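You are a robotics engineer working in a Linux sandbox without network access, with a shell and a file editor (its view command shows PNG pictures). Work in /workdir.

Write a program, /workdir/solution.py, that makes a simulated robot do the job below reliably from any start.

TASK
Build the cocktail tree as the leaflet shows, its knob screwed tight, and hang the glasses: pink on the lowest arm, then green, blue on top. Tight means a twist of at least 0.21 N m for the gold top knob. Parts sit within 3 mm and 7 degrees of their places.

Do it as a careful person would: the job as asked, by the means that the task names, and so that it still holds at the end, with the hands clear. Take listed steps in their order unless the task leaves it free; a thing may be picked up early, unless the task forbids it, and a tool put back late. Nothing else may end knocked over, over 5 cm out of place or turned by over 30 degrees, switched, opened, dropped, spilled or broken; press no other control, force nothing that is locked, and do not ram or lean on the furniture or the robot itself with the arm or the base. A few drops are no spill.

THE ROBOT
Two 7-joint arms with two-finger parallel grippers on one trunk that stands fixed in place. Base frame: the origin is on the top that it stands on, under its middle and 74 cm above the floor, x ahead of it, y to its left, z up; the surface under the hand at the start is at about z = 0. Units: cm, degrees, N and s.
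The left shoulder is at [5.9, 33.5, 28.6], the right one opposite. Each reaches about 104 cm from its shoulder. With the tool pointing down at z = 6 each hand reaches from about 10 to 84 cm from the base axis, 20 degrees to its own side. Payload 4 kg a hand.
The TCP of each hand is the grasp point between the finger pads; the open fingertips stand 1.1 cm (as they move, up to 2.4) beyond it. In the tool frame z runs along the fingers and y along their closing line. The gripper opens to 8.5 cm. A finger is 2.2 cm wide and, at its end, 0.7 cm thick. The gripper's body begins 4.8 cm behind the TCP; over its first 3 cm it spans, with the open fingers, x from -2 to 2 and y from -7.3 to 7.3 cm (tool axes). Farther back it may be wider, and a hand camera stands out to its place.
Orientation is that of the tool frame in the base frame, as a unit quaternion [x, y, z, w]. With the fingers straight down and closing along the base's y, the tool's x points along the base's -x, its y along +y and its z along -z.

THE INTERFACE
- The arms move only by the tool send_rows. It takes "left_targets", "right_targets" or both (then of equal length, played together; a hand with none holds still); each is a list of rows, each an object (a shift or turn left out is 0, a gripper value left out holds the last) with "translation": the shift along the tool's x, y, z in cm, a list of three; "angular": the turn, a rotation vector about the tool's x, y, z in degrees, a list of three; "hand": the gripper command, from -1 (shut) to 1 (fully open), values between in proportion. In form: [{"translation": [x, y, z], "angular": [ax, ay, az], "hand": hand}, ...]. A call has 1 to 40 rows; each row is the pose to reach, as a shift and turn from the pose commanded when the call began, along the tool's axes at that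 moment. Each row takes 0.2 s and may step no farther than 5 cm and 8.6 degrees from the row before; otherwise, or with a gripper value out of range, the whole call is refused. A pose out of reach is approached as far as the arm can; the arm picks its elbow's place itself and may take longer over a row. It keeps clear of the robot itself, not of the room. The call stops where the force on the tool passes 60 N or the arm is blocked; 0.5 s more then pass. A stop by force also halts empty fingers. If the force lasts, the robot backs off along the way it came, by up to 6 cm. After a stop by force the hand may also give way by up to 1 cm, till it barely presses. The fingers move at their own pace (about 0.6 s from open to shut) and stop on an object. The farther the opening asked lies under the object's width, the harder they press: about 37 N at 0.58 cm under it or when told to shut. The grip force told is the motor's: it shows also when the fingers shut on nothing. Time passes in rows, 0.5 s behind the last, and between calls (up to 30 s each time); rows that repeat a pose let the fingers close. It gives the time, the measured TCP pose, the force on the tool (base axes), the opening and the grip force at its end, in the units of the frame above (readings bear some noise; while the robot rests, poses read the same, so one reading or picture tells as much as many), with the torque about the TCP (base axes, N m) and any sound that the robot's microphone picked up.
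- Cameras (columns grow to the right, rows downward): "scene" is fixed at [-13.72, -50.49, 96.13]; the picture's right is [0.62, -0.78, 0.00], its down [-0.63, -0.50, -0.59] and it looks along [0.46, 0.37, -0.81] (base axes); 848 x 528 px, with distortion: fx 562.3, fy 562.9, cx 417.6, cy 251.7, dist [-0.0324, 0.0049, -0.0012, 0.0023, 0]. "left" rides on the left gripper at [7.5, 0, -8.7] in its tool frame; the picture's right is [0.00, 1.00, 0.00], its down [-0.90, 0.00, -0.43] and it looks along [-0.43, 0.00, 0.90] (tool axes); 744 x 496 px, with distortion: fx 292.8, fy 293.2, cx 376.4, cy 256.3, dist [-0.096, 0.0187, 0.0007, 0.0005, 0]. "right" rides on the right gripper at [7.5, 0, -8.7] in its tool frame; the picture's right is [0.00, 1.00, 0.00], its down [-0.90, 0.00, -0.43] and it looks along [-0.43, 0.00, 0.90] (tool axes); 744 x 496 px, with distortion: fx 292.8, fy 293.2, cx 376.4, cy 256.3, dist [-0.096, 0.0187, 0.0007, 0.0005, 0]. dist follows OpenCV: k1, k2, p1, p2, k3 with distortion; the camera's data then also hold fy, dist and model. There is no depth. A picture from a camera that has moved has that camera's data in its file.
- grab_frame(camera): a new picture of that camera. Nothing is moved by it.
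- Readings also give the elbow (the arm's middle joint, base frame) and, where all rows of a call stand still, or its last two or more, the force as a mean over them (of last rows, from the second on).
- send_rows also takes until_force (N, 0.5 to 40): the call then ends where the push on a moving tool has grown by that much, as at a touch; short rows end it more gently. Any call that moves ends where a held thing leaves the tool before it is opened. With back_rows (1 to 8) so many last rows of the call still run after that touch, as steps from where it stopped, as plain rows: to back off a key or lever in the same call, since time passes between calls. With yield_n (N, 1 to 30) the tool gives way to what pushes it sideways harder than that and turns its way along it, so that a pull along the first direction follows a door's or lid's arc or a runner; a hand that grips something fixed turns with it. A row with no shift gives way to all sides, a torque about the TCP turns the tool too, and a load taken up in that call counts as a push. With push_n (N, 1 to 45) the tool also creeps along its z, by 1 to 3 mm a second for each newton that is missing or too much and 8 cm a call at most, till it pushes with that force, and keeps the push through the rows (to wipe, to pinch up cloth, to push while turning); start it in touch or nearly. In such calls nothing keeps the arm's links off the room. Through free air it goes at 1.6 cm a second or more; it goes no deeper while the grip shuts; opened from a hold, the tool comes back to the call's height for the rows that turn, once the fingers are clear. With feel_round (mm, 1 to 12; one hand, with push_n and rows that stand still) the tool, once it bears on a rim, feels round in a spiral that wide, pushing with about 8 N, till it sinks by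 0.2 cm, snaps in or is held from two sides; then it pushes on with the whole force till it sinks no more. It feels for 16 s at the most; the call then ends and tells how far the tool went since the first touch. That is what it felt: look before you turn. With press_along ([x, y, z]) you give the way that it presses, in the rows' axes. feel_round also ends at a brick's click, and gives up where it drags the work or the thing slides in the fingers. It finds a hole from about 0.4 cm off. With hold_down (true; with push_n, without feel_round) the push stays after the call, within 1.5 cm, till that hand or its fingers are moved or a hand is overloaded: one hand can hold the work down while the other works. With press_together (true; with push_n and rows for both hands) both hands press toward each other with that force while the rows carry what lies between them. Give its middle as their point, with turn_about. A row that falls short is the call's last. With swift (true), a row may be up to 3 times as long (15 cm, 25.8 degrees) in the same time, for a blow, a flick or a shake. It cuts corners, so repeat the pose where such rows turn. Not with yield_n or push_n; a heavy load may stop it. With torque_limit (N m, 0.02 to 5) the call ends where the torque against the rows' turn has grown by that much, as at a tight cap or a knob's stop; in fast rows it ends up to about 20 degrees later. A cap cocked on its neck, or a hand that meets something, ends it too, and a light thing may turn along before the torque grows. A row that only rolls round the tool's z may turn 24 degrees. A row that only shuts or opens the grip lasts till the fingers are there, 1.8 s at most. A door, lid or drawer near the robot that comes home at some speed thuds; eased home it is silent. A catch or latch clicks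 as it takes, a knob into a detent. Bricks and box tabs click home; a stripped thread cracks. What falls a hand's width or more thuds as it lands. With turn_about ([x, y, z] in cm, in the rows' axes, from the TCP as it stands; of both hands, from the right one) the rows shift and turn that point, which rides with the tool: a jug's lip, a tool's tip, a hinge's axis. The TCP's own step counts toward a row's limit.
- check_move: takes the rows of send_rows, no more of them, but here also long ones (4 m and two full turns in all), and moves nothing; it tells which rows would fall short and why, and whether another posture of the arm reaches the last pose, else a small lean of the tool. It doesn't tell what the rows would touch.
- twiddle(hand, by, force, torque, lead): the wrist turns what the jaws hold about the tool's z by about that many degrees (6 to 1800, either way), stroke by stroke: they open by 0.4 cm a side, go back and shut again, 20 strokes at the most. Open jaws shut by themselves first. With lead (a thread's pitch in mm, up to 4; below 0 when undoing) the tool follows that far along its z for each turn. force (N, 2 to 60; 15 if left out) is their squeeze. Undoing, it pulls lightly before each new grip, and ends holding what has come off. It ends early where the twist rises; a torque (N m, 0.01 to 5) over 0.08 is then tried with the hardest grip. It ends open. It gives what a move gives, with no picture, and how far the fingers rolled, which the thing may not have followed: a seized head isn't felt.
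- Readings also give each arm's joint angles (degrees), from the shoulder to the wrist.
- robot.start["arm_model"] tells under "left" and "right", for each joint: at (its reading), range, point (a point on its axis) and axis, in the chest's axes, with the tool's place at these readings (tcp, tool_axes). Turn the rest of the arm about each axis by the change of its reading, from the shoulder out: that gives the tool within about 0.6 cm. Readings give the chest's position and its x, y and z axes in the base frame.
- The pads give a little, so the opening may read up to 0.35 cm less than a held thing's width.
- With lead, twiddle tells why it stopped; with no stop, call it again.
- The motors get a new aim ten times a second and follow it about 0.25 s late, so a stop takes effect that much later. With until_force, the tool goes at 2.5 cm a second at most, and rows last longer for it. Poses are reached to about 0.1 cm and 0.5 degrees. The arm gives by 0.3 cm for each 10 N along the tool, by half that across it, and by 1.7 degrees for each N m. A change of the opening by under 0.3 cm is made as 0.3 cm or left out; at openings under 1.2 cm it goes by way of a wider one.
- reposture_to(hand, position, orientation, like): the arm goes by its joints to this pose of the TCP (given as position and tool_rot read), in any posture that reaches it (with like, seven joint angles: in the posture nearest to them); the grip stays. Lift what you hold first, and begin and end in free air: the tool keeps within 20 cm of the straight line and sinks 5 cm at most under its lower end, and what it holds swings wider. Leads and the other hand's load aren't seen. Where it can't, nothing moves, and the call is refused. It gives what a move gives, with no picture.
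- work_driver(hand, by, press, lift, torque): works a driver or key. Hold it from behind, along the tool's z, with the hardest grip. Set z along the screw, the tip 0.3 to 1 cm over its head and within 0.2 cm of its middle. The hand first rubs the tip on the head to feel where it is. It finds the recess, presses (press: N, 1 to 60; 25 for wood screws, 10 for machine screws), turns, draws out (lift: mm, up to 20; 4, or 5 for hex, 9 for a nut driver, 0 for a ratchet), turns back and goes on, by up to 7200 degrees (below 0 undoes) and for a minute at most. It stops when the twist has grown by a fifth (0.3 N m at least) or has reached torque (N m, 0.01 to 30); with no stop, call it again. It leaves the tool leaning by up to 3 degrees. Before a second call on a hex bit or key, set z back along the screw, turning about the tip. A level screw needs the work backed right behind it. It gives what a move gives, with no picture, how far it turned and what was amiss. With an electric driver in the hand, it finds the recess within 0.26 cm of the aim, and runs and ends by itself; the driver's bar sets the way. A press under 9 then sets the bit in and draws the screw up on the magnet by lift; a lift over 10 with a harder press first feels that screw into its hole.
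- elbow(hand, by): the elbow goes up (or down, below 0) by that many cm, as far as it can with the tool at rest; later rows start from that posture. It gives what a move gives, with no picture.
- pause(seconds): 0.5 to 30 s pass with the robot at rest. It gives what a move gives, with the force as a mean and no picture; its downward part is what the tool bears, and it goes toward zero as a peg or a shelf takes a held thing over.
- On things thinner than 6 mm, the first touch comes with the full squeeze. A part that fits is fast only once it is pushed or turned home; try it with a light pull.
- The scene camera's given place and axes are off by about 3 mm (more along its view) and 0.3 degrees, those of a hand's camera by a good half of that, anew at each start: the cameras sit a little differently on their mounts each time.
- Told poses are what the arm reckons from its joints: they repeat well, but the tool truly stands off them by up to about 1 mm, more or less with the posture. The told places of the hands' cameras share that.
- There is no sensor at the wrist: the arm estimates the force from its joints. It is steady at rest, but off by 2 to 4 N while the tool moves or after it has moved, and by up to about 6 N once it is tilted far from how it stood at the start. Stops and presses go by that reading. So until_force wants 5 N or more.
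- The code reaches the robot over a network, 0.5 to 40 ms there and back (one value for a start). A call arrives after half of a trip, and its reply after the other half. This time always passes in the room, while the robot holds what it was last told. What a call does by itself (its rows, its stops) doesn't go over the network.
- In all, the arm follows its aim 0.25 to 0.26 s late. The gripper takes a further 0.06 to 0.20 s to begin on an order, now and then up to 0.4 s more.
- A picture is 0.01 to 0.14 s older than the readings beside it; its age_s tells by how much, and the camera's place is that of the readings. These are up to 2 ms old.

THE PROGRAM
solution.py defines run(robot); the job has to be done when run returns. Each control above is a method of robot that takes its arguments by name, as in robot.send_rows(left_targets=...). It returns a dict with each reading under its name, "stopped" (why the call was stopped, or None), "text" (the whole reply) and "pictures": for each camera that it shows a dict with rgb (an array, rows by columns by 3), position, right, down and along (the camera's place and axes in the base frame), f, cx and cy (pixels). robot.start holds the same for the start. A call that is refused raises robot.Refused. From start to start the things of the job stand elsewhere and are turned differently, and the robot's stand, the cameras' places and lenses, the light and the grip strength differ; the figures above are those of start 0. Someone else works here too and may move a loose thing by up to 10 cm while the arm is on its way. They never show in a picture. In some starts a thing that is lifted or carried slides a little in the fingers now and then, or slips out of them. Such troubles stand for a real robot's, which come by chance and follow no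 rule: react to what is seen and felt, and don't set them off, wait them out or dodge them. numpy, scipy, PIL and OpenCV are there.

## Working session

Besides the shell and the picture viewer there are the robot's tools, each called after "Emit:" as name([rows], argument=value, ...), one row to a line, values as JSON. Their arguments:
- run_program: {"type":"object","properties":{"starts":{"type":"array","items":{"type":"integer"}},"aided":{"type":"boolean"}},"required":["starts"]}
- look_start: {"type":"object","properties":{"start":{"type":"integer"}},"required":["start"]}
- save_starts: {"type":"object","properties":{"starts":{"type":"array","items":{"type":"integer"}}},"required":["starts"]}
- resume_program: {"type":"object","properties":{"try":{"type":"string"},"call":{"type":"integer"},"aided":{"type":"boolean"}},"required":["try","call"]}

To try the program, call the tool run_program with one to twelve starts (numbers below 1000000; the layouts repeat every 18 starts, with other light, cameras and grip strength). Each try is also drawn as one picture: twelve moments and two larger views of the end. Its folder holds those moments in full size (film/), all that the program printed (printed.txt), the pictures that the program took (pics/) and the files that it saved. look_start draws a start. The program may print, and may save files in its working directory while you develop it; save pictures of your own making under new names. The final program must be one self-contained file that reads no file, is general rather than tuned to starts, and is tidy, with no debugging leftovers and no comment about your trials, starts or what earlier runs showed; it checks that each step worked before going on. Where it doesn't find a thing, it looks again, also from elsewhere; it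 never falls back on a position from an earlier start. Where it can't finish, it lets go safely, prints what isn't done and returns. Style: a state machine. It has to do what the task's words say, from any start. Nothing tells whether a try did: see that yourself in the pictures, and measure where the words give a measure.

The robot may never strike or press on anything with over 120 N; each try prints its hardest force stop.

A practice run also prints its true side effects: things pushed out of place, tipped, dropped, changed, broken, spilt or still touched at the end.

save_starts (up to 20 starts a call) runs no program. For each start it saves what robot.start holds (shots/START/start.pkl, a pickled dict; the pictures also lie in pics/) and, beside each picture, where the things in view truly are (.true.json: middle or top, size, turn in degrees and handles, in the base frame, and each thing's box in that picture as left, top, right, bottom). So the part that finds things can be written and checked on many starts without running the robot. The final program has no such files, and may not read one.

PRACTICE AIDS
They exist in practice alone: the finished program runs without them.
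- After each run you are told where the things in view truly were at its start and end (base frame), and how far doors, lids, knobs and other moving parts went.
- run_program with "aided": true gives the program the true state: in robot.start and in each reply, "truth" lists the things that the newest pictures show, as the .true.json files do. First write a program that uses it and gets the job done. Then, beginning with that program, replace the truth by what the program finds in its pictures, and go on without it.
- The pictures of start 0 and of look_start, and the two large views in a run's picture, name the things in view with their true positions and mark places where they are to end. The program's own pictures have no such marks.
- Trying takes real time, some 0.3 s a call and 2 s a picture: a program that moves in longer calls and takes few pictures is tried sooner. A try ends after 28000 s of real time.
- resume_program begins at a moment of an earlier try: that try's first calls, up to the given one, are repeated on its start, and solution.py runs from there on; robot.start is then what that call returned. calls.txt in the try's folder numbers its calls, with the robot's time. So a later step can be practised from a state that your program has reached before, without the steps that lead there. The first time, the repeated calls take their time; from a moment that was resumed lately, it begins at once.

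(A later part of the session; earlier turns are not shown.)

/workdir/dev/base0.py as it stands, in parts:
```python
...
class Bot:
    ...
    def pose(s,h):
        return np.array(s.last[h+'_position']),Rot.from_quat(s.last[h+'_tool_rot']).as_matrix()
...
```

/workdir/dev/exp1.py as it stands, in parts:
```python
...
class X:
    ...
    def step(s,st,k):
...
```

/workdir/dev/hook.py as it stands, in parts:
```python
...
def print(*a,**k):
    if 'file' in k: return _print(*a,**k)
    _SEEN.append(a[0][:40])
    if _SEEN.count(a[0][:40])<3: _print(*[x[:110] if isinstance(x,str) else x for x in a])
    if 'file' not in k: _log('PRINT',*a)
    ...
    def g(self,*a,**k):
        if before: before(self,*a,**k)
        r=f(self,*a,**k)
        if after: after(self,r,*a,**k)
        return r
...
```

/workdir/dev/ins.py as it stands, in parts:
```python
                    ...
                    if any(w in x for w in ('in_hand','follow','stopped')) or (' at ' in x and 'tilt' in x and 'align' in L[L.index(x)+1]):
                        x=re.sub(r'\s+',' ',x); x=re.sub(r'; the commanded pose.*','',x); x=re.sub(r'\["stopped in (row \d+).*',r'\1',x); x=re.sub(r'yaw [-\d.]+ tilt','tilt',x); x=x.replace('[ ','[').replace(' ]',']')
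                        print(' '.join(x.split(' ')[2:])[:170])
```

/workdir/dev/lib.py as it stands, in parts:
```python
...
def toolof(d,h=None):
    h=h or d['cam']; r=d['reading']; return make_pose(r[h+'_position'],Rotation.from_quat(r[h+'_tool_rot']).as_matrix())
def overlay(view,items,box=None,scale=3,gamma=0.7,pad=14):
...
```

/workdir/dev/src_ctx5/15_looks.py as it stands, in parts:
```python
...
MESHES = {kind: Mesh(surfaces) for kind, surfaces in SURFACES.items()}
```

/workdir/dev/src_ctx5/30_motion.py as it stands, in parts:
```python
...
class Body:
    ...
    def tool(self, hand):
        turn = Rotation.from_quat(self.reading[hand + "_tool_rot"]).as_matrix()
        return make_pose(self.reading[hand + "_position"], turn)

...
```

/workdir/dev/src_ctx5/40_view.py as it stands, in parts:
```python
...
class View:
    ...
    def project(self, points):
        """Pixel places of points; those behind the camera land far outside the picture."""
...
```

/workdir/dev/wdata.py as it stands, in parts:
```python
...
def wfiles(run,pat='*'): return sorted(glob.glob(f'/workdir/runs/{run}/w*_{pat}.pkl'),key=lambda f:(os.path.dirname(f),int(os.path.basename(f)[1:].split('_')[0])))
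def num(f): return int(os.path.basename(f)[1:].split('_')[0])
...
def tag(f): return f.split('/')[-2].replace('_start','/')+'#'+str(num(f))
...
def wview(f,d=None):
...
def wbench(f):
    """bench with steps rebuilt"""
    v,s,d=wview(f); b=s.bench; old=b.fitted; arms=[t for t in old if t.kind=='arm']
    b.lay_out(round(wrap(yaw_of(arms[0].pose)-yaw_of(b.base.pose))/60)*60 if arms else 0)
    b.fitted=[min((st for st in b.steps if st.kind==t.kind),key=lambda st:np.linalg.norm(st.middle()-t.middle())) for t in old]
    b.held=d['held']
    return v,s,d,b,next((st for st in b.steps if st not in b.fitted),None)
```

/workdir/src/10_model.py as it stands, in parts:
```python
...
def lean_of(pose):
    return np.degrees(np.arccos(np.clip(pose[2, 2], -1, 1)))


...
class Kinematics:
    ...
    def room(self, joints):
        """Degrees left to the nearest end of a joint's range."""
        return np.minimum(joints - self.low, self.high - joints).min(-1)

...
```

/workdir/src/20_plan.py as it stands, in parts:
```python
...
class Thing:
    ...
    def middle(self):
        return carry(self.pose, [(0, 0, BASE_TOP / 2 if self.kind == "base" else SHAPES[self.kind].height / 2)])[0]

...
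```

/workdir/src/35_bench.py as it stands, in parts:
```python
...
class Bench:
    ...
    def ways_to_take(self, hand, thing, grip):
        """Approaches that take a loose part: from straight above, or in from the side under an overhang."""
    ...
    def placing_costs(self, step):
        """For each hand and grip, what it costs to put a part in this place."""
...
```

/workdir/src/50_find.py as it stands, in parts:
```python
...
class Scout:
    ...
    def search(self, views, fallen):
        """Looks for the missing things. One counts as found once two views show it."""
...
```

Emit:
run_program(starts=[2,3,4,10,12,15], aided=true)

```text
start 2: the program ran to its end; ended at 1066 s after 625 calls; force stops 0; side effects: ct blue0 was dropped, not set down; ct arm0 was dropped, not set down; ct knob was dropped, not set down; ct green1 was dropped, not set down; picture: runs/023_start2/film.png
truly, at the start (base frame, cm): tree base middle [25.8, 20.9, 10.3], turned 66.0 degrees; short black spacer middle [46.1, 15.3, 2.3], turned 1.0 degrees; gold tree arm middle [7.6, 53.6, 0.6], turned 166.0 degrees; pink tasting glass middle [27.0, 0.8, 3.3], turned 141.0 degrees; pink tasting glass middle [36.2, 3.3, 3.3], turned -4.0 degrees; short black spacer middle [32.4, -14.8, 2.3], turned -157.0 degrees; gold tree arm middle [30.0, 46.7, 0.6], turned -73.0 degrees; green tasting glass middle [13.8, -2.0, 3.3], turned -11.0 degrees; green tasting glass middle [45.1, 8.5, 3.3], turned 151.0 degrees; short black spacer middle [19.8, -12.7, 2.3], turned 174.0 degrees; gold tree arm middle [42.6, 49.7, 0.6], turned -94.0 degrees; blue tasting glass middle [49.6, -22.4, 3.3], turned 160.0 degrees; blue tasting glass middle [51.4, 23.0, 3.3], turned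 69.0 degrees; gold top knob middle [42.6, -5.1, 2.2], turned -115.0 degrees; leaflet middle [58.4, 54.2, 13.3], turned -91.0 degrees
truly, at the end (base frame, cm): tree base middle [25.8, 20.9, 10.3], turned 66.0 degrees; short black spacer middle [25.7, 20.9, 16.0], turned 7.0 degrees; gold tree arm middle [25.7, 20.9, 18.9], turned -55.0 degrees; pink tasting glass middle [34.3, 21.8, 8.6], turned 162.0 degrees; pink tasting glass middle [17.4, 19.9, 8.6], turned -148.0 degrees; short black spacer middle [25.8, 20.9, 4.6], turned 165.0 degrees; gold tree arm middle [25.8, 20.9, 13.2], turned 66.0 degrees; green tasting glass middle [22.4, 13.2, 14.3], turned -141.0 degrees; green tasting glass middle [29.3, 28.7, 14.3], turned -98.0 degrees; short black spacer middle [25.7, 20.9, 10.3], turned -151.0 degrees; gold tree arm middle [25.8, 20.8, 7.5], turned -174.0 degrees; blue tasting glass middle [30.7, 14.1, 20.0], turned 117.0 degrees; blue tasting glass middle [20.9, 27.8, 20.0], turned 105.0 degrees; gold top knob middle [25.8, 20.9, 21.6], turned -108.0 degrees
Setback: STRESS dropped arm.
Setback: STRESS dropped knob.
Setback: STRESS dropped green.
Setback: STRESS dropped blue.
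The tree is built, its knob is tight and the glasses hang.

start 3: the program ran to its end; ended at 674 s after 590 calls; force stops 0; side effects: none; picture: runs/023_start3/film.png
truly, at the start (base frame, cm): tree base middle [24.7, -7.7, 10.3], turned 94.0 degrees; gold tree arm middle [19.9, 13.6, 0.6], turned -108.0 degrees; pink tasting glass middle [39.1, -21.6, 3.3], turned -117.0 degrees; pink tasting glass middle [52.2, -20.3, 3.3], turned 179.0 degrees; short black spacer middle [53.7, -28.6, 2.3], turned -67.0 degrees; gold tree arm middle [32.9, 16.2, 0.6], turned -86.0 degrees; green tasting glass middle [10.8, -43.0, 3.3], turned -137.0 degrees; green tasting glass middle [33.5, -45.2, 3.3], turned -32.0 degrees; short black spacer middle [44.5, -6.2, 2.3], turned -105.0 degrees; gold tree arm middle [41.8, 17.8, 0.6], turned -91.0 degrees; blue tasting glass middle [29.4, -35.0, 3.3], turned -140.0 degrees; blue tasting glass middle [27.5, -22.8, 3.3], turned -29.0 degrees; gold top knob middle [41.5, -36.5, 2.2], turned 80.0 degrees; leaflet middle [57.7, 18.8, 13.3], turned -86.0 degrees
truly, at the end (base frame, cm): tree base middle [24.7, -7.7, 10.3], turned 94.0 degrees; short black spacer middle [24.7, -7.7, 4.7], turned -96.0 degrees; gold tree arm middle [24.7, -7.8, 7.5], turned 154.0 degrees; pink tasting glass middle [39.1, -20.7, 3.3], turned -115.0 degrees; pink tasting glass middle [52.2, -20.3, 3.3], turned 179.0 degrees; short black spacer middle [24.6, -7.7, 16.1], turned -22.0 degrees; gold tree arm middle [24.7, -7.7, 13.2], turned -146.0 degrees; green tasting glass middle [10.8, -43.0, 3.3], turned -137.0 degrees; green tasting glass middle [33.5, -45.2, 3.3], turned -32.0 degrees; short black spacer middle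 [24.7, -7.8, 10.4], turned -118.0 degrees; gold tree arm middle [24.7, -7.8, 18.9], turned 94.0 degrees; blue tasting glass middle [29.4, -35.0, 3.3], turned -140.0 degrees; blue tasting glass middle [26.0, -22.4, 3.3], turned -19.0 degrees; gold top knob middle [46.0, 7.0, 1.6], turned 87.0 degrees
Setback: STRESS dropped spacer.
Setback: STRESS dropped arm.
Setback: STRESS dropped knob.
Setback: the left hand was stopped: stopped in row 2 (left hand): the held thing left the tool; the commanded 
Setback: the right hand was stopped: stopped in row 2 (right hand): the held thing left the tool; the commande
Setback: no knob is in sight and within reach.
Setback: no knob is in sight and within reach.
Not done: 1 x knob to fit, 2 x pink glass to fit, 2 x green glass to fit, 2 x blue glass to fit, the knob to tighten

start 4: the program ran to its end; ended at 1150 s after 708 calls; force stops 0; side effects: ct green0 was dropped, not set down; ct arm1 was dropped, not set down; ct knob was dropped, not set down; ct green1 was dropped, not set down; picture: runs/023_start4/film.png
truly, at the start (base frame, cm): tree base middle [36.6, 22.9, 10.3], turned 101.0 degrees; short black spacer middle [38.2, 6.6, 2.3], turned 79.0 degrees; gold tree arm middle [17.1, 52.3, 0.6], turned 108.0 degrees; pink tasting glass middle [19.5, 32.7, 3.3], turned 18.0 degrees; pink tasting glass middle [32.0, -6.6, 3.3], turned 53.0 degrees; short black spacer middle [42.7, -7.9, 2.3], turned -113.0 degrees; gold tree arm middle [30.4, 47.9, 0.6], turned -82.0 degrees; green tasting glass middle [12.8, 13.4, 3.3], turned 149.0 degrees; green tasting glass middle [18.6, -3.2, 3.3], turned 35.0 degrees; short black spacer middle [43.6, 5.0, 2.3], turned -129.0 degrees; gold tree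 arm middle [41.8, 46.5, 0.6], turned 90.0 degrees; blue tasting glass middle [43.7, -27.3, 3.3], turned 93.0 degrees; blue tasting glass middle [18.8, -15.0, 3.3], turned 175.0 degrees; gold top knob middle [27.2, -16.4, 2.2], turned -94.0 degrees; leaflet middle [58.9, 57.6, 13.3], turned -89.0 degrees
truly, at the end (base frame, cm): tree base middle [36.6, 22.9, 10.3], turned 101.0 degrees; short black spacer middle [36.5, 22.9, 4.6], turned 134.0 degrees; gold tree arm middle [36.6, 22.9, 18.9], turned -21.0 degrees; pink tasting glass middle [30.1, 17.4, 8.6], turned -152.0 degrees; pink tasting glass middle [43.1, 28.5, 8.6], turned 64.0 degrees; short black spacer middle [36.5, 22.9, 10.3], turned 2.0 degrees; gold tree arm middle [36.6, 22.9, 13.2], turned 99.0 degrees; green tasting glass middle [38.1, 14.5, 14.3], turned 174.0 degrees; green tasting glass middle [35.3, 31.4, 14.3], turned -126.0 degrees; short black spacer middle [36.6, 23.0, 16.0], turned 159.0 degrees; gold tree arm middle [36.6, 22.9, 7.5], turned 40.0 degrees; blue tasting glass middle [44.6, 19.8, 20.0], turned 86.0 degrees; blue tasting glass middle [28.7, 26.1, 20.0], turned -40.0 degrees; gold top knob middle [36.6, 22.9, 21.6], turned -135.0 degrees
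Setback: STRESS dropped spacer.
Setback: STRESS dropped arm.
A part is no longer where it was.
Setback: STRESS dropped knob.
Setback: STRESS dropped green.
Setback: STRESS dropped green.
The tree is built, its knob is tight and the glasses hang.

start 10: the program ran to its end; ended at 1254 s after 783 calls; force stops 0; side effects: ct pink1 was dropped, not set down; ct knob was dropped, not set down; ct arm0 was dropped, not set down; picture: runs/023_start10/film.png
truly, at the start (base frame, cm): tree base middle [17.5, -16.8, 10.3], turned -12.0 degrees; short black spacer middle [41.8, -39.4, 2.3], turned -69.0 degrees; gold tree arm middle [18.2, 6.9, 0.6], turned -123.0 degrees; pink tasting glass middle [19.8, -31.6, 3.3], turned -153.0 degrees; pink tasting glass middle [33.2, -38.7, 3.3], turned -112.0 degrees; short black spacer middle [12.9, -42.8, 2.3], turned -44.0 degrees; gold tree arm middle [32.6, 7.3, 0.6], turned -81.0 degrees; green tasting glass middle [39.4, -69.0, 3.3], turned 136.0 degrees; green tasting glass middle [20.2, -65.0, 3.3], turned -156.0 degrees; short black spacer middle [35.6, -26.5, 2.3], turned -128.0 degrees; gold tree arm middle [43.0, 6.2, 0.6], turned 84.0 degrees; blue tasting glass middle [51.1, -53.6, 3.3], turned -109.0 degrees; blue tasting glass middle [41.5, -12.3, 3.3], turned -160.0 degrees; gold top knob middle [43.7, -33.0, 2.2], turned -22.0 degrees; leaflet middle [58.4, 12.5, 13.3], turned -91.0 degrees
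truly, at the end (base frame, cm): tree base middle [17.5, -16.8, 10.3], turned -12.0 degrees; short black spacer middle [17.5, -16.8, 10.3], turned 5.0 degrees; gold tree arm middle [17.5, -16.8, 7.5], turned 168.0 degrees; pink tasting glass middle [26.0, -18.6, 8.6], turned -165.0 degrees; pink tasting glass middle [9.1, -15.1, 8.6], turned 128.0 degrees; short black spacer middle [17.5, -16.8, 4.6], turned -12.0 degrees; gold tree arm middle [17.5, -16.8, 13.2], turned -132.0 degrees; green tasting glass middle [23.3, -10.5, 14.3], turned 123.0 degrees; green tasting glass middle [11.9, -23.1, 14.3], turned -89.0 degrees; short black spacer middle [17.5, -16.8, 16.0], turned 65.0 degrees; gold tree arm middle [17.5, -16.8, 18.9], turned 109.0 degrees; blue tasting glass middle [14.7, -8.7, 20.0], turned -76.0 degrees; blue tasting glass middle [20.2, -24.8, 20.0], turned 161.0 degrees; gold top knob middle [17.5, -16.8, 21.6], turned -18.0 degrees
Setback: STRESS dropped spacer.
Setback: STRESS dropped arm.
Setback: the left arm was stopped on its way: stopped (left hand): the held thing left the tool; the commanded
Setback: STRESS dropped knob.
A part is no longer where it was.
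The knob is no longer under the hand.
Setback: STRESS dropped pink.
Setback: STRESS dropped pink.
The tree is built, its knob is tight and the glasses hang.

start 12: the program ran to its end; ended at 1377 s after 827 calls; force stops 0; side effects: none; picture: runs/023_start12/film.png
truly, at the start (base frame, cm): tree base middle [36.5, 23.9, 10.3], turned 7.0 degrees; short black spacer middle [28.3, -2.6, 2.3], turned 164.0 degrees; gold tree arm middle [14.7, 58.6, 0.6], turned -142.0 degrees; pink tasting glass middle [17.0, 38.5, 3.3], turned -138.0 degrees; pink tasting glass middle [30.4, 5.1, 3.3], turned 61.0 degrees; short black spacer middle [53.2, 1.5, 2.3], turned 169.0 degrees; gold tree arm middle [30.1, 49.3, 0.6], turned -90.0 degrees; green tasting glass middle [22.0, 28.8, 3.3], turned 30.0 degrees; green tasting glass middle [26.8, -11.0, 3.3], turned 17.0 degrees; short black spacer middle [58.7, 20.1, 2.3], turned -151.0 degrees; gold tree arm middle [37.9, 49.9, 0.6], turned -91.0 degrees; blue tasting glass middle [15.3, -5.5, 3.3], turned -175.0 degrees; blue tasting glass middle [50.4, 15.0, 3.3], turned 83.0 degrees; gold top knob middle [18.4, -20.5, 2.2], turned 123.0 degrees; leaflet middle [57.4, 52.0, 13.3], turned -89.0 degrees
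truly, at the end (base frame, cm): tree base middle [36.5, 23.9, 10.3], turned 7.0 degrees; short black spacer middle [36.6, 23.9, 10.4], turned 156.0 degrees; gold tree arm middle [36.4, 23.9, 19.3], turned -175.0 degrees; pink tasting glass middle [17.0, 38.5, 3.3], turned -138.0 degrees; pink tasting glass middle [30.4, 5.1, 3.3], turned 61.0 degrees; short black spacer middle [36.5, 24.0, 4.7], turned -155.0 degrees; gold tree arm middle [36.5, 24.0, 13.2], turned 127.0 degrees; green tasting glass middle [22.0, 28.8, 3.3], turned 30.0 degrees; green tasting glass middle [28.3, -15.7, 2.6], turned 16.0 degrees; short black spacer middle [36.6, 24.0, 16.1], turned -84.0 degrees; gold tree arm middle [36.5, 23.9, 7.5], turned -113.0 degrees; blue tasting glass middle [15.3, -5.5, 3.3], turned -175.0 degrees; blue tasting glass middle [50.4, 15.0, 3.3], turned 83.0 degrees; gold top knob middle [28.2, 23.2, 17.6], turned -136.0 degrees
truly, parts that move: door lever turns from 0 (shut) to 40 (open) degrees: -0 at the start, -0 to -0 on the way, -0 at the end
Setback: the left hand was stopped: stopped in row 2 (left hand): the held thing left the tool; the commanded 
Setback: STRESS dropped arm.
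A part is no longer where it was.
Setback: STRESS dropped spacer.
Setback: STRESS dropped knob.
Setback: the knob is not on the stud.
Setback: no knob is in sight and within reach.
Setback: no knob is in sight and within reach.
Not done: 1 x knob to fit, 2 x pink glass to fit, 2 x green glass to fit, 2 x blue glass to fit, the knob to tighten

start 15: the program ran to its end; ended at 604 s after 506 calls; force stops 0; side effects: none; picture: runs/023_start15/film.png
truly, at the start (base frame, cm): tree base middle [26.5, -2.0, 10.3], turned -90.0 degrees; short black spacer middle [22.0, -50.5, 2.3], turned -134.0 degrees; gold tree arm middle [7.5, 16.5, 0.6], turned 53.0 degrees; pink tasting glass middle [39.5, -4.4, 3.3], turned 155.0 degrees; pink tasting glass middle [37.8, -22.8, 3.3], turned 107.0 degrees; short black spacer middle [12.9, -8.2, 2.3], turned 117.0 degrees; gold tree arm middle [22.9, 18.8, 0.6], turned -79.0 degrees; green tasting glass middle [7.3, -21.3, 3.3], turned 140.0 degrees; green tasting glass middle [29.3, -36.1, 3.3], turned -100.0 degrees; short black spacer middle [56.8, -24.0, 2.3], turned 109.0 degrees; gold tree arm middle [34.8, 27.1, 0.6], turned -80.0 degrees; blue tasting glass middle [19.4, -33.6, 3.3], turned -116.0 degrees; blue tasting glass middle [17.4, -15.9, 3.3], turned -152.0 degrees; gold top knob middle [42.1, -35.6, 2.2], turned 163.0 degrees; leaflet middle [53.5, 25.9, 13.3], turned -90.0 degrees
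truly, at the end (base frame, cm): tree base middle [26.5, -2.0, 10.3], turned -90.0 degrees; short black spacer middle [26.5, -1.9, 4.7], turned -150.0 degrees; gold tree arm middle [26.5, -2.0, 18.9], turned -30.0 degrees; pink tasting glass middle [37.8, -22.8, 3.3], turned 107.0 degrees; short black spacer middle [26.6, -1.9, 16.1], turned 150.0 degrees; gold tree arm middle [26.5, -2.0, 7.5], turned 30.0 degrees; green tasting glass middle [7.3, -21.3, 3.3], turned 140.0 degrees; green tasting glass middle [29.3, -36.1, 3.3], turned -100.0 degrees; short black spacer middle [26.6, -2.0, 10.4], turned 124.0 degrees; gold tree arm middle [26.5, -1.9, 13.2], turned -90.0 degrees; blue tasting glass middle [19.4, -33.6, 3.3], turned -116.0 degrees; blue tasting glass middle [17.4, -15.9, 3.3], turned -152.0 degrees; gold top knob middle [63.3, -3.4, 2.2], turned -178.0 degrees
Setback: STRESS dropped spacer.
Setback: STRESS dropped arm.
Setback: the right hand was stopped: stopped in row 2 (right hand): the held thing left the tool; the commande
Setback: STRESS dropped knob.
Setback: no knob is in sight and within reach.
Setback: no knob is in sight and within reach.
Not done: 1 x knob to fit, 2 x pink glass to fit, 2 x green glass to fit, 2 x blue glass to fit, the knob to tighten
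```

```bash
cd /workdir; n=$(grep -n "== insert arm" runs/023_start12/log.txt | tail -1| cut -d: -f1); sed -n $((n-12)),$((n+14))p runs/023_start12/log.txt | sed "s/; the commanded pose.*//" | cut -c1-210; echo ...; n=$(grep -n "== insert knob" runs/023_start12/log.txt | head -1| cut -d: -f1); sed -n $((n-5)),$((n+22))p runs/023_start12/log.txt | sed "s/; the commanded pose.*//" | cut -c1-250
```

```text
 488.4   #355 relocate True arm [14.94 58.81  0.  ] moved 0.03 [1.   0.97] [0.83 0.66] err [0.14 0.01 0.  ] yaw -143.0 tilt 0
 488.4 == grip arm left cpu 65
 490.5  #356 send_rows left [18.7  61.6   2.88] left [-0.03 -0.02 -0.  ] F [-1.0, 1.3, 1.2] gap 3.39 
 490.5   #357 relocate True arm [14.94 58.79  0.  ] moved 0.01 [0.98] [0.54] err [ 0.14 -0.01  0.  ] yaw -143.0 tilt 0
 492.1  #358 send_rows left [18.71 61.6   2.89] left [-0.02 -0.02  0.01] F [-1.1, 1.0, 1.1] gap 1.2 
 492.1 == carry arm left cpu 65
 498.6   #363 at left [41.21 24.46 28.58] tilt -20 cost 1.4
 498.6 == align arm left cpu 65
 498.6   #364 held_arm [0.1  0.03 0.01] [ 0.16  0.39 -0.04] err [ 0.12 -0.03 -0.02] yaw -173.0 tilt 0
 498.6   follow True base [0.11 0.04 0.  ] 0.0 yaw 6.9 err [0.13 0.03 0.05] yaw 7.0 tilt 0
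 499.6   #366 held_arm [-0.02 -0.01 -0.02] [ 0.17 -0.2  -0.11] err [ 0.08 -0.05  0.04] yaw -173.0 tilt 1
 499.6   follow True base [0.01 0.01 0.  ] 0.0 yaw 6.9 err [0.14 0.04 0.05] yaw 7.0 tilt 0
 501.1 == insert arm left cpu 65
 504.6  #369 send_rows left [41.31 24.5  21.86] left [-0.01 -0.03 -0.01] F [-1.7, 0.7, -0.9] gap 1.2 
 505.8  #370 send_rows left [41.28 24.52 21.19] left [-0.03  0.02  0.11] F [-1.5, 1.0, 1.1] gap 1.2 
 505.8 == release arm left cpu 65
 507.3  #371 send_rows left [41.27 24.51 21.08] left [-0.04  0.01 -0.  ] F [-1.4, 0.3, 0.6] gap 3.44 
 509.8   #375 amiss arm False err [ 0.14 -0.06  0.  ] yaw -173.0 tilt 0
 509.8 == choose arm left cpu 65
 509.8 == approach knob left cpu 65
 513.2  #377 send_rows left [41.29 24.48 28.57] left [-0.02 -0.02 -0.01] F [-0.9, 0.4, 1.0] gap 5.43 
 517.1   #379 at left [ 18.17 -20.55  14.9 ] tilt 0 cost 1.5
 517.1   #380 relocate True knob [ 18.49 -20.49   0.  ] moved 0.33 [1.] [1.] err [ 0.09  0.01 -0.05] yaw 123.0 tilt 0
 519.1   #383 relocate True knob [ 18.48 -20.51   0.  ] moved 0.02 [1. 1.] [1.   0.96] err [ 0.08 -0.01 -0.05] yaw 123.0 tilt 0
 519.1 == grip knob left cpu 68
 521.1  #384 send_rows left [ 18.5  -20.5    3.86] left [ 0.02  0.01 -0.04] F [-1.2, 0.4, -0.1] gap 5.43 
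 521.1   #385 relocate True knob [ 18.43 -20.54   0.  ] moved 0.06 [0.95] [1.] err [ 0.03 -0.04 -0.05] yaw 123.0 tilt 0
...
 582.9 == carry knob left cpu 79
 589.7   #433 at left [36.22 23.6  29.53] tilt -20 cost 2.5
 589.7 == align knob left cpu 79
 589.7   follow True base [-0.09  0.02  0.  ] 0.0 yaw 6.8 err [-0.04 -0.04  0.05] yaw 7.0 tilt 0
 590.8   follow True base [0.01 0.   0.  ] 0.0 yaw 6.8 err [-0.03 -0.04  0.05] yaw 7.0 tilt 0
 590.8 == insert knob left cpu 79
 594.5  #438 send_rows left [35.65 24.23 24.38] left [ 0.   -0.03  1.05] F [-0.4, -1.8, -0.5] gap 3.25 ['stopped in row 12 (left hand): TOUCH']
 595.6  #439 send_rows left [35.65 24.22 24.38] left [ 0.   -0.01  1.05] F [-1.0, -2.1, 0.0] gap 3.25 ['stopped in row 3 (left hand): TOUCH']
 599.2  #441 send_rows left [36.14 23.6  24.45] left [ 0.01 -0.02  1.22] F [-2.3, -0.8, 0.5] gap 3.25 ['stopped in row 11 (left hand): TOUCH']
 600.4  #442 send_rows left [36.15 23.6  24.38] left [0.01 0.   1.15] F [-1.7, -0.9, -1.2] gap 3.19 ['stopped in row 3 (left hand): TOUCH']
 617.5  #443 send_rows left [35.48 23.55 24.15] left  F [-3.1, -4.6, 6.6] gap 3.11 ['the left tool went since the first touch: [-0.67, -0.03, -0.2]']
 618.6  #444 send_rows left [35.46 23.69 24.1 ] left [-0.02  0.14  0.87] F [-1.0, -0.8, -0.8] gap 3.11 ['stopped in row 3 (left hand): TOUCH']
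 618.6 == release knob left cpu 79
 620.1  #445 send_rows left [35.46 23.69 24.1 ] left [-0.02  0.14  0.  ] F [-1.0, -0.2, -1.2] gap 5.4 
 622.5 == choose knob left cpu 79
 622.5 == screw knob left cpu 79
 624.7   #450 at left [36.47 23.86 29.6 ] tilt 0 cost 2.0
 627.4  #451 send_rows left [36.49 23.86 24.11] left [ 0.02 -0.   -0.03] F [0.0, 1.2, -0.4] gap 5.4 
 631.1  #454 twiddle left [36.43 23.9  24.06] left  F [-0.2, 0.9, -0.8] gap 0.0 ['fingers rolled: 0.0', 'strokes: 0', 'stopped: the jaws are shut, and hold nothing']
 631.1 PRINT Setback: the knob is not on the stud.
 631.1 == recover knob left cpu 79
 633.4 == search knob left cpu 79
 633.4   missing ['knob'] hunches [('knob', array([ 31.05, -50.13,   1.58]))] loose [('green', array([ 28.1, -15.8,   2.6]), 73)]
 633.4   lookout [ 31.05 -50.13   1.58]
 647.5   #463 at right [ 24.56 -53.88  29.88] tilt 0 cost 3.8
 647.5 == search knob right cpu 81
 647.5   missing ['knob'] hunches [('knob', array([ 32.5 , -50.17,   1.58]))] loose [('green', array([ 28.1, -15.8,   2.6]), 73)]
 647.5   lookout [ 28.6  -12.99   2.  ]
```

```bash
cd /workdir; sed -n '/STRESS dropped knob/,/== carry knob/p' runs/023_start12/log.txt | head -45 | sed "s/; the commanded pose.*//" | cut -c1-200
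```

```text
 528.3   STRESS dropped knob [ 28.6  -12.99  17.01]
 528.3 PRINT Setback: STRESS dropped knob.
 528.3 == recover knob left cpu 68
 529.6  #392 send_rows left [ 28.6  -13.    18.76] left [0. 0. 0.] F [-1.5, 0.3, 1.0] gap 5.4 
 529.6 == search knob left cpu 68
 529.6   missing ['knob'] hunches [('knob', array([ 34.13, -37.66,   1.58])), ('knob', array([ 22.43, -54.11,   1.58])), ('knob', array([ 32.14, -50.48,   1.58])), ('knob', array([ 20.9 , -55.8 ,   1.
 529.6   lookout [ 34.13 -37.66   1.58]
 537.7  #397 send_rows right [ 46.65 -32.82  92.18] left [ 0.01  0.03 -0.01] F [-1.0, 1.4, -0.9] gap 8.51 
 542.7   #399 at right [ 30.38 -44.16  29.88] tilt 0 cost 1.2
 542.7 == search knob right cpu 69
 542.7   missing [] hunches [] loose []
 542.7 == measure_tree knob right cpu 70
 552.0  #402 send_rows left [47.21 17.85 89.97] left [-0.01 -0.02 -0.01] F [1.2, -2.8, 1.2] gap 8.51 
 557.1   #404 at left [36.64 31.44 35.2 ] tilt 0 cost 1.2
 558.6   tree True [36.55 23.85  0.  ] 6.8 err [ 0.05 -0.05  0.05] yaw 7.0 tilt 0
 558.6 == choose knob left cpu 71
 562.2   CHECK failed; missing ['green']
 562.2 == search knob left cpu 71
 562.2   missing ['green'] hunches [('green', array([ 28.33, -15.78,   2.55])), ('green', array([ 29.31, -17.17,   2.55]))] loose []
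 562.2   lookout [ 28.33 -15.78   2.55]
 567.4   #414 at left [ 34.82 -12.03  30.85] tilt 0 cost 0.9
 567.4 == search knob left cpu 74
 567.4   missing [] hunches [] loose [('green', array([ 28.1, -15.8,   2.6]), 73)]
 567.4 == choose knob left cpu 76
 567.4 == approach knob left cpu 76
 573.4  #417 send_rows left [ 34.85 -12.02  30.83] left [ 0.03  0.01 -0.02] F [-1.1, -0.4, 0.8] gap 5.4 
 576.0   #419 at left [ 33.85 -36.47  14.83] tilt -20 cost 1.3
 576.0   #420 relocate True knob [ 34.03 -36.73   0.  ] moved 0.18 [0.81] [1.] err [-0.17  0.17 -0.05] yaw -98.0 tilt 159
 577.9   #423 relocate True knob [ 34.39 -37.     0.  ] moved 0.45 [0.71 0.71] [1. 1.] err [ 0.19 -0.1  -0.05] yaw -98.0 tilt 159
 577.9 == grip knob left cpu 79
 579.9  #424 send_rows left [ 34.01 -36.81   3.77] left [-0.03 -0.01 -0.06] F [-0.3, -0.1, 1.6] gap 5.4 
 581.3   #427 relocate True knob [ 34.65 -37.12   0.  ] moved 0.28 [0.59] [1.] err [ 0.45 -0.22 -0.05] yaw -98.0 tilt 159
 582.9  #428 send_rows left [ 34.06 -36.82   3.83] left [-0.03 -0.04  0.01] F [-1.1, -0.8, 0.7] gap 3.28 
 582.9 == carry knob left cpu 79
```

```bash
cd /workdir/dev; cat > v1.py <<'E'
from wdata import *
ims=[]
for run in ('023_start3','023_start15'):
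    f=wfiles(run,'choose*')[-1]; v,s,d,b,step=wbench(f); ims.append(v.rgb[...,::-1])
    print(tag(f),step.kind,b.base.pose[:3,3],b.room.back,b.room.side,[p[:2,3] for p in b.room.leaflets],[(t.kind,t.middle().round(1),round(lean_of(t.pose)),round(np.degrees(np.arctan2(t.pose[1,2],t.pose[0,2])))) for t in b.loose if t.kind=='knob'],[t for t in d['truth'] if 'knob' in t['name']])
    pc=b.placing_costs(step)
    for t in b.loose:
        if t.kind==step.kind: print({(h[0],g[2]):len(b.ways_to_take(h,t,g)) for h,g in pc})
cv2.imwrite('/workdir/pics/a.png',np.hstack(ims))
E
python3 v1.py
```

```text
023/3#588 knob [24.61 -7.81  0.  ] 68.5 56.0 [array([ 49.5, -83.5]), array([48. , 18.5])] [('knob', array([45.9,  7. ,  1.6]), 85, 177)] [{'name': 'gold top knob', 'centre': [46.0, 7.0, 1.6], 'size': [3.2, 3.2, 4.3], 'yaw': 87.0, 'tilt': 90, 'foot_top_z': [-0.5, 3.7]}]
{('l', 0): 0, ('l', -20): 0, ('l', 20): 0, ('l', -42): 0, ('l', 42): 0, ('l', 65): 0, ('l', 90): 0, ('l', 125): 0, ('r', 0): 0, ('r', -20): 0, ('r', 20): 0, ('r', -42): 0, ('r', 42): 0, ('r', 65): 0, ('r', 90): 0, ('r', 125): 0}
023/15#504 knob [26.44 -1.79  0.  ] 64.0 61.0 [array([ 44.5, -78.5]), array([43.5, 26. ])] [('knob', array([63.3, -3.2,  2.2]), 0, 0)] [{'name': 'gold top knob', 'centre': [63.3, -3.4, 2.2], 'size': [3.2, 3.2, 4.3], 'yaw': -178.0, 'tilt': 0, 'foot_top_z': [0.0, 4.3]}]
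{('l', 0): 0, ('l', -20): 0, ('l', 20): 0, ('l', -42): 0, ('l', 42): 0, ('l', 65): 0, ('l', 90): 0, ('l', 125): 0, ('r', 0): 0, ('r', -20): 0, ('r', 20): 0, ('r', -42): 0, ('r', 42): 0, ('r', 65): 0, ('r', 90): 0, ('r', 125): 0}
```

```bash
cd /workdir; python3 - <<'E'
import glob,re,numpy as np,collections
R=collections.defaultdict(list)
for f in glob.glob('runs/0[12][1239]_*/log.txt'):
    for l in open(f):
        m=re.search(r'relocate (\w+) (\w+) \[.*?\] moved (\S+) \[(.*?)\] \[(.*?)\] err \[(.*?)\] yaw \S+ tilt (\d+)',l)
        if m and m[1]=='True':
            k=m[2] if m[2] in('arm','knob','spacer') else 'glass'; t=int(m[7]); sh=float(m[4].split()[-1]); se=float(m[5].split()[-1])
            if se>0.25: R[k,'up' if t<10 else 'lie' if t<120 else 'ud'].append(sh)
for k in sorted(R): print(k,len(R[k]),np.sort(R[k])[:8],np.median(R[k]))
E
```

```text
('arm', 'up') 315 [0.8  0.81 0.85 0.88 0.88 0.88 0.88 0.89] 0.99
('glass', 'lie') 53 [0.57 0.65 0.68 0.69 0.69 0.7  0.71 0.76] 0.9
('glass', 'up') 544 [0.73 0.74 0.78 0.8  0.81 0.81 0.83 0.83] 0.95
('knob', 'lie') 60 [0.62 0.64 0.68 0.71 0.72 0.73 0.73 0.78] 1.0
('knob', 'ud') 12 [0.59 0.71 0.75 0.76 0.76 0.81 0.96 0.97] 0.885
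('knob', 'up') 92 [0.48 0.63 0.66 0.67 0.67 0.74 0.74 0.74] 1.0
('spacer', 'lie') 48 [0.69 0.73 0.75 0.78 0.78 0.79 0.81 0.82] 0.92
('spacer', 'ud') 3 [0.95 0.97 1.  ] 0.97
('spacer', 'up') 282 [0.46 0.48 0.54 0.55 0.55 0.57 0.62 0.62] 0.98
```

```bash
cd /workdir; grep -H "relocate" runs/0[12][1239]_*/log.txt | python3 -c "
import sys,re
for l in sys.stdin:
    m=re.search(r'relocate (\w+) (\w+) \[.*?\] moved (\S+) \[(.*?)\] \[(.*?)\] err \[(.*?)\] yaw \S+ tilt (\d+)',l)
    if m and int(m[7])<10 and float(m[5].split()[-1])>0.25 and (float(m[4].split()[-1])<0.6 or m[1]=='False'): print(l[5:].replace('/log.txt','').rstrip()[:170])
"
```

```text
019_start12: 151.2   #93 relocate True spacer [58.74 20.14  0.  ] moved 0.03 [0.62 0.55] [1. 1.] err [ 0.04  0.04 -0.05] yaw -151.0 tilt 0
019_start12: 153.2   #95 relocate False spacer [58.75 20.13  0.  ] moved 0.02 [0.49] [0.98] err [ 0.05  0.03 -0.05] yaw -151.0 tilt 0
019_start12: 382.3   #229 relocate True spacer [57.8  19.44  1.23] moved 0.25 [0.54] [1.] err [ 0.88  0.72 -1.07] yaw -151.0 tilt 0
019_start12: 384.3   #232 relocate False spacer [57.77 19.45  1.23] moved 0.04 [0.55 0.44] [1. 1.] err [ 0.94  0.6  -1.07] yaw -151.0 tilt 0
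019_start14: 188.9   #116 relocate False arm [11.55 22.46  0.  ] moved 1.08 [0.08] [0.54] err [ 7.85 -2.54  0.  ] yaw 171.0 tilt 0
019_start6:  63.4   #26 relocate False spacer [ 49.61 -13.02   0.  ] moved 0.00 [0.92 0.  ] [1. 1.] err [-3.09 -4.62 -0.05] yaw 41.0 tilt 0
019_start8: 318.6   #201 relocate False arm [12.71 14.02  0.  ] moved 0.00 [1.   0.03] [0.95 0.68] err [-3.29 -1.78  0.  ] yaw 76.0 tilt 0
021_start0: 419.6   #258 relocate False arm [ 8.52 21.1   0.  ] moved 0.98 [0.11] [0.38] err [ 8.62 -0.8   0.  ] yaw 13.0 tilt 0
022_start0: 267.6   #154 relocate False spacer [ 35.67 -16.95   0.  ] moved 0.00 [0.94 0.  ] [1. 1.] err [ 4.77  5.55 -0.05] yaw -169.0 tilt 0
022_start11: 216.3   #127 relocate False spacer [ 20.07 -41.6    0.  ] moved 0.00 [1. 0.] [1. 1.] err [-7.33  2.1  -0.05] yaw -136.0 tilt 0
022_start5: 484.2   #285 relocate False arm [31.52 56.79  0.  ] moved 0.76 [0.01] [0.48] err [ 6.42 -3.61  0.  ] yaw 77.0 tilt 0
022_start9: 613.0   #315 relocate False pink [ 50.84 -19.3    0.  ] moved 0.00 [0.99 0.06] [1. 1.] err [4.24 4.5  0.  ] yaw 82.0 tilt 0
023_start10: 527.9   #370 relocate False knob [ 35.95 -19.65   1.39] moved 0.11 [0.41] [1.] err [-0.25 -0.17 -0.62] yaw 14.0 tilt 0
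023_start10: 575.5   #402 relocate True knob [31.08  0.27  1.39] moved 0.66 [0.63 0.48] [1.   0.95] err [-0.02 -0.59 -0.62] yaw 35.0 tilt 0
023_start10: 579.1   #406 relocate False knob [31.07  0.86  1.39] moved 0.59 [0.35] [0.85] err [-0.02 -0.   -0.62] yaw 35.0 tilt 0
023_start12: 196.9   #131 relocate False arm [38.14 50.03  0.  ] moved 0.00 [0.98 0.07] [0.81 0.65] err [1.14 2.63 0.  ] yaw -92.0 tilt 0
023_start12: 275.0   #188 relocate True spacer [58.77 20.14  0.  ] moved 0.05 [0.62 0.55] [1. 1.] err [ 0.07  0.04 -0.05] yaw -151.0 tilt 0
023_start12: 277.0   #190 relocate True spacer [58.74 20.11  0.  ] moved 0.04 [0.46] [0.99] err [ 0.04  0.01 -0.05] yaw -151.0 tilt 0
023_start12: 313.4   #220 relocate True spacer [28.23 -2.64  0.  ] moved 0.01 [0.66 0.57] [1. 1.] err [-0.07 -0.04 -0.05] yaw 164.0 tilt 0
023_start12: 315.4   #222 relocate True spacer [28.22 -2.6   0.  ] moved 0.05 [0.48] [0.98] err [-0.08  0.   -0.05] yaw 164.0 tilt 0
023_start4: 292.2   #196 relocate False arm [30.61 46.46  0.  ] moved 0.00 [1.   0.09] [0.81 0.65] err [-6.39  2.46  0.  ] yaw -109.0 tilt 0
```

```bash
cd /workdir/dev; cat > v10.py <<'E'
from wdata import *
ims=[]
for run,n,kind in (('019_start12',93,'spacer'),('019_start12',95,'spacer'),('023_start12',222,'spacer'),('023_start10',402,'knob')):
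    f=[f for f in wfiles(run) if num(f)==n][0]; v,s,d=wview(f); tool=toolof(d)
    t=min((t for t in s.bench.loose if t.kind==kind),key=lambda t:np.linalg.norm(t.middle()-tool[:3,3]))
    c=v.project(t.middle()).astype(int); box=(c[0]-100,c[1]-90,c[0]+100,c[1]+90)
    a=overlay(v,[(MESHES[kind],t.pose)],box=box,scale=2,gamma=1)
    l=cv2.resize(v.looks[MESHES[kind].tints[0]][box[1]:box[3],box[0]:box[2]],None,fx=2,fy=2)
    ims.append(np.vstack([a,cv2.cvtColor(l,cv2.COLOR_GRAY2BGR)]))
cv2.imwrite('/workdir/pics/a.png',np.hstack(ims))
E
python3 v10.py
```

```text
(no output)
```

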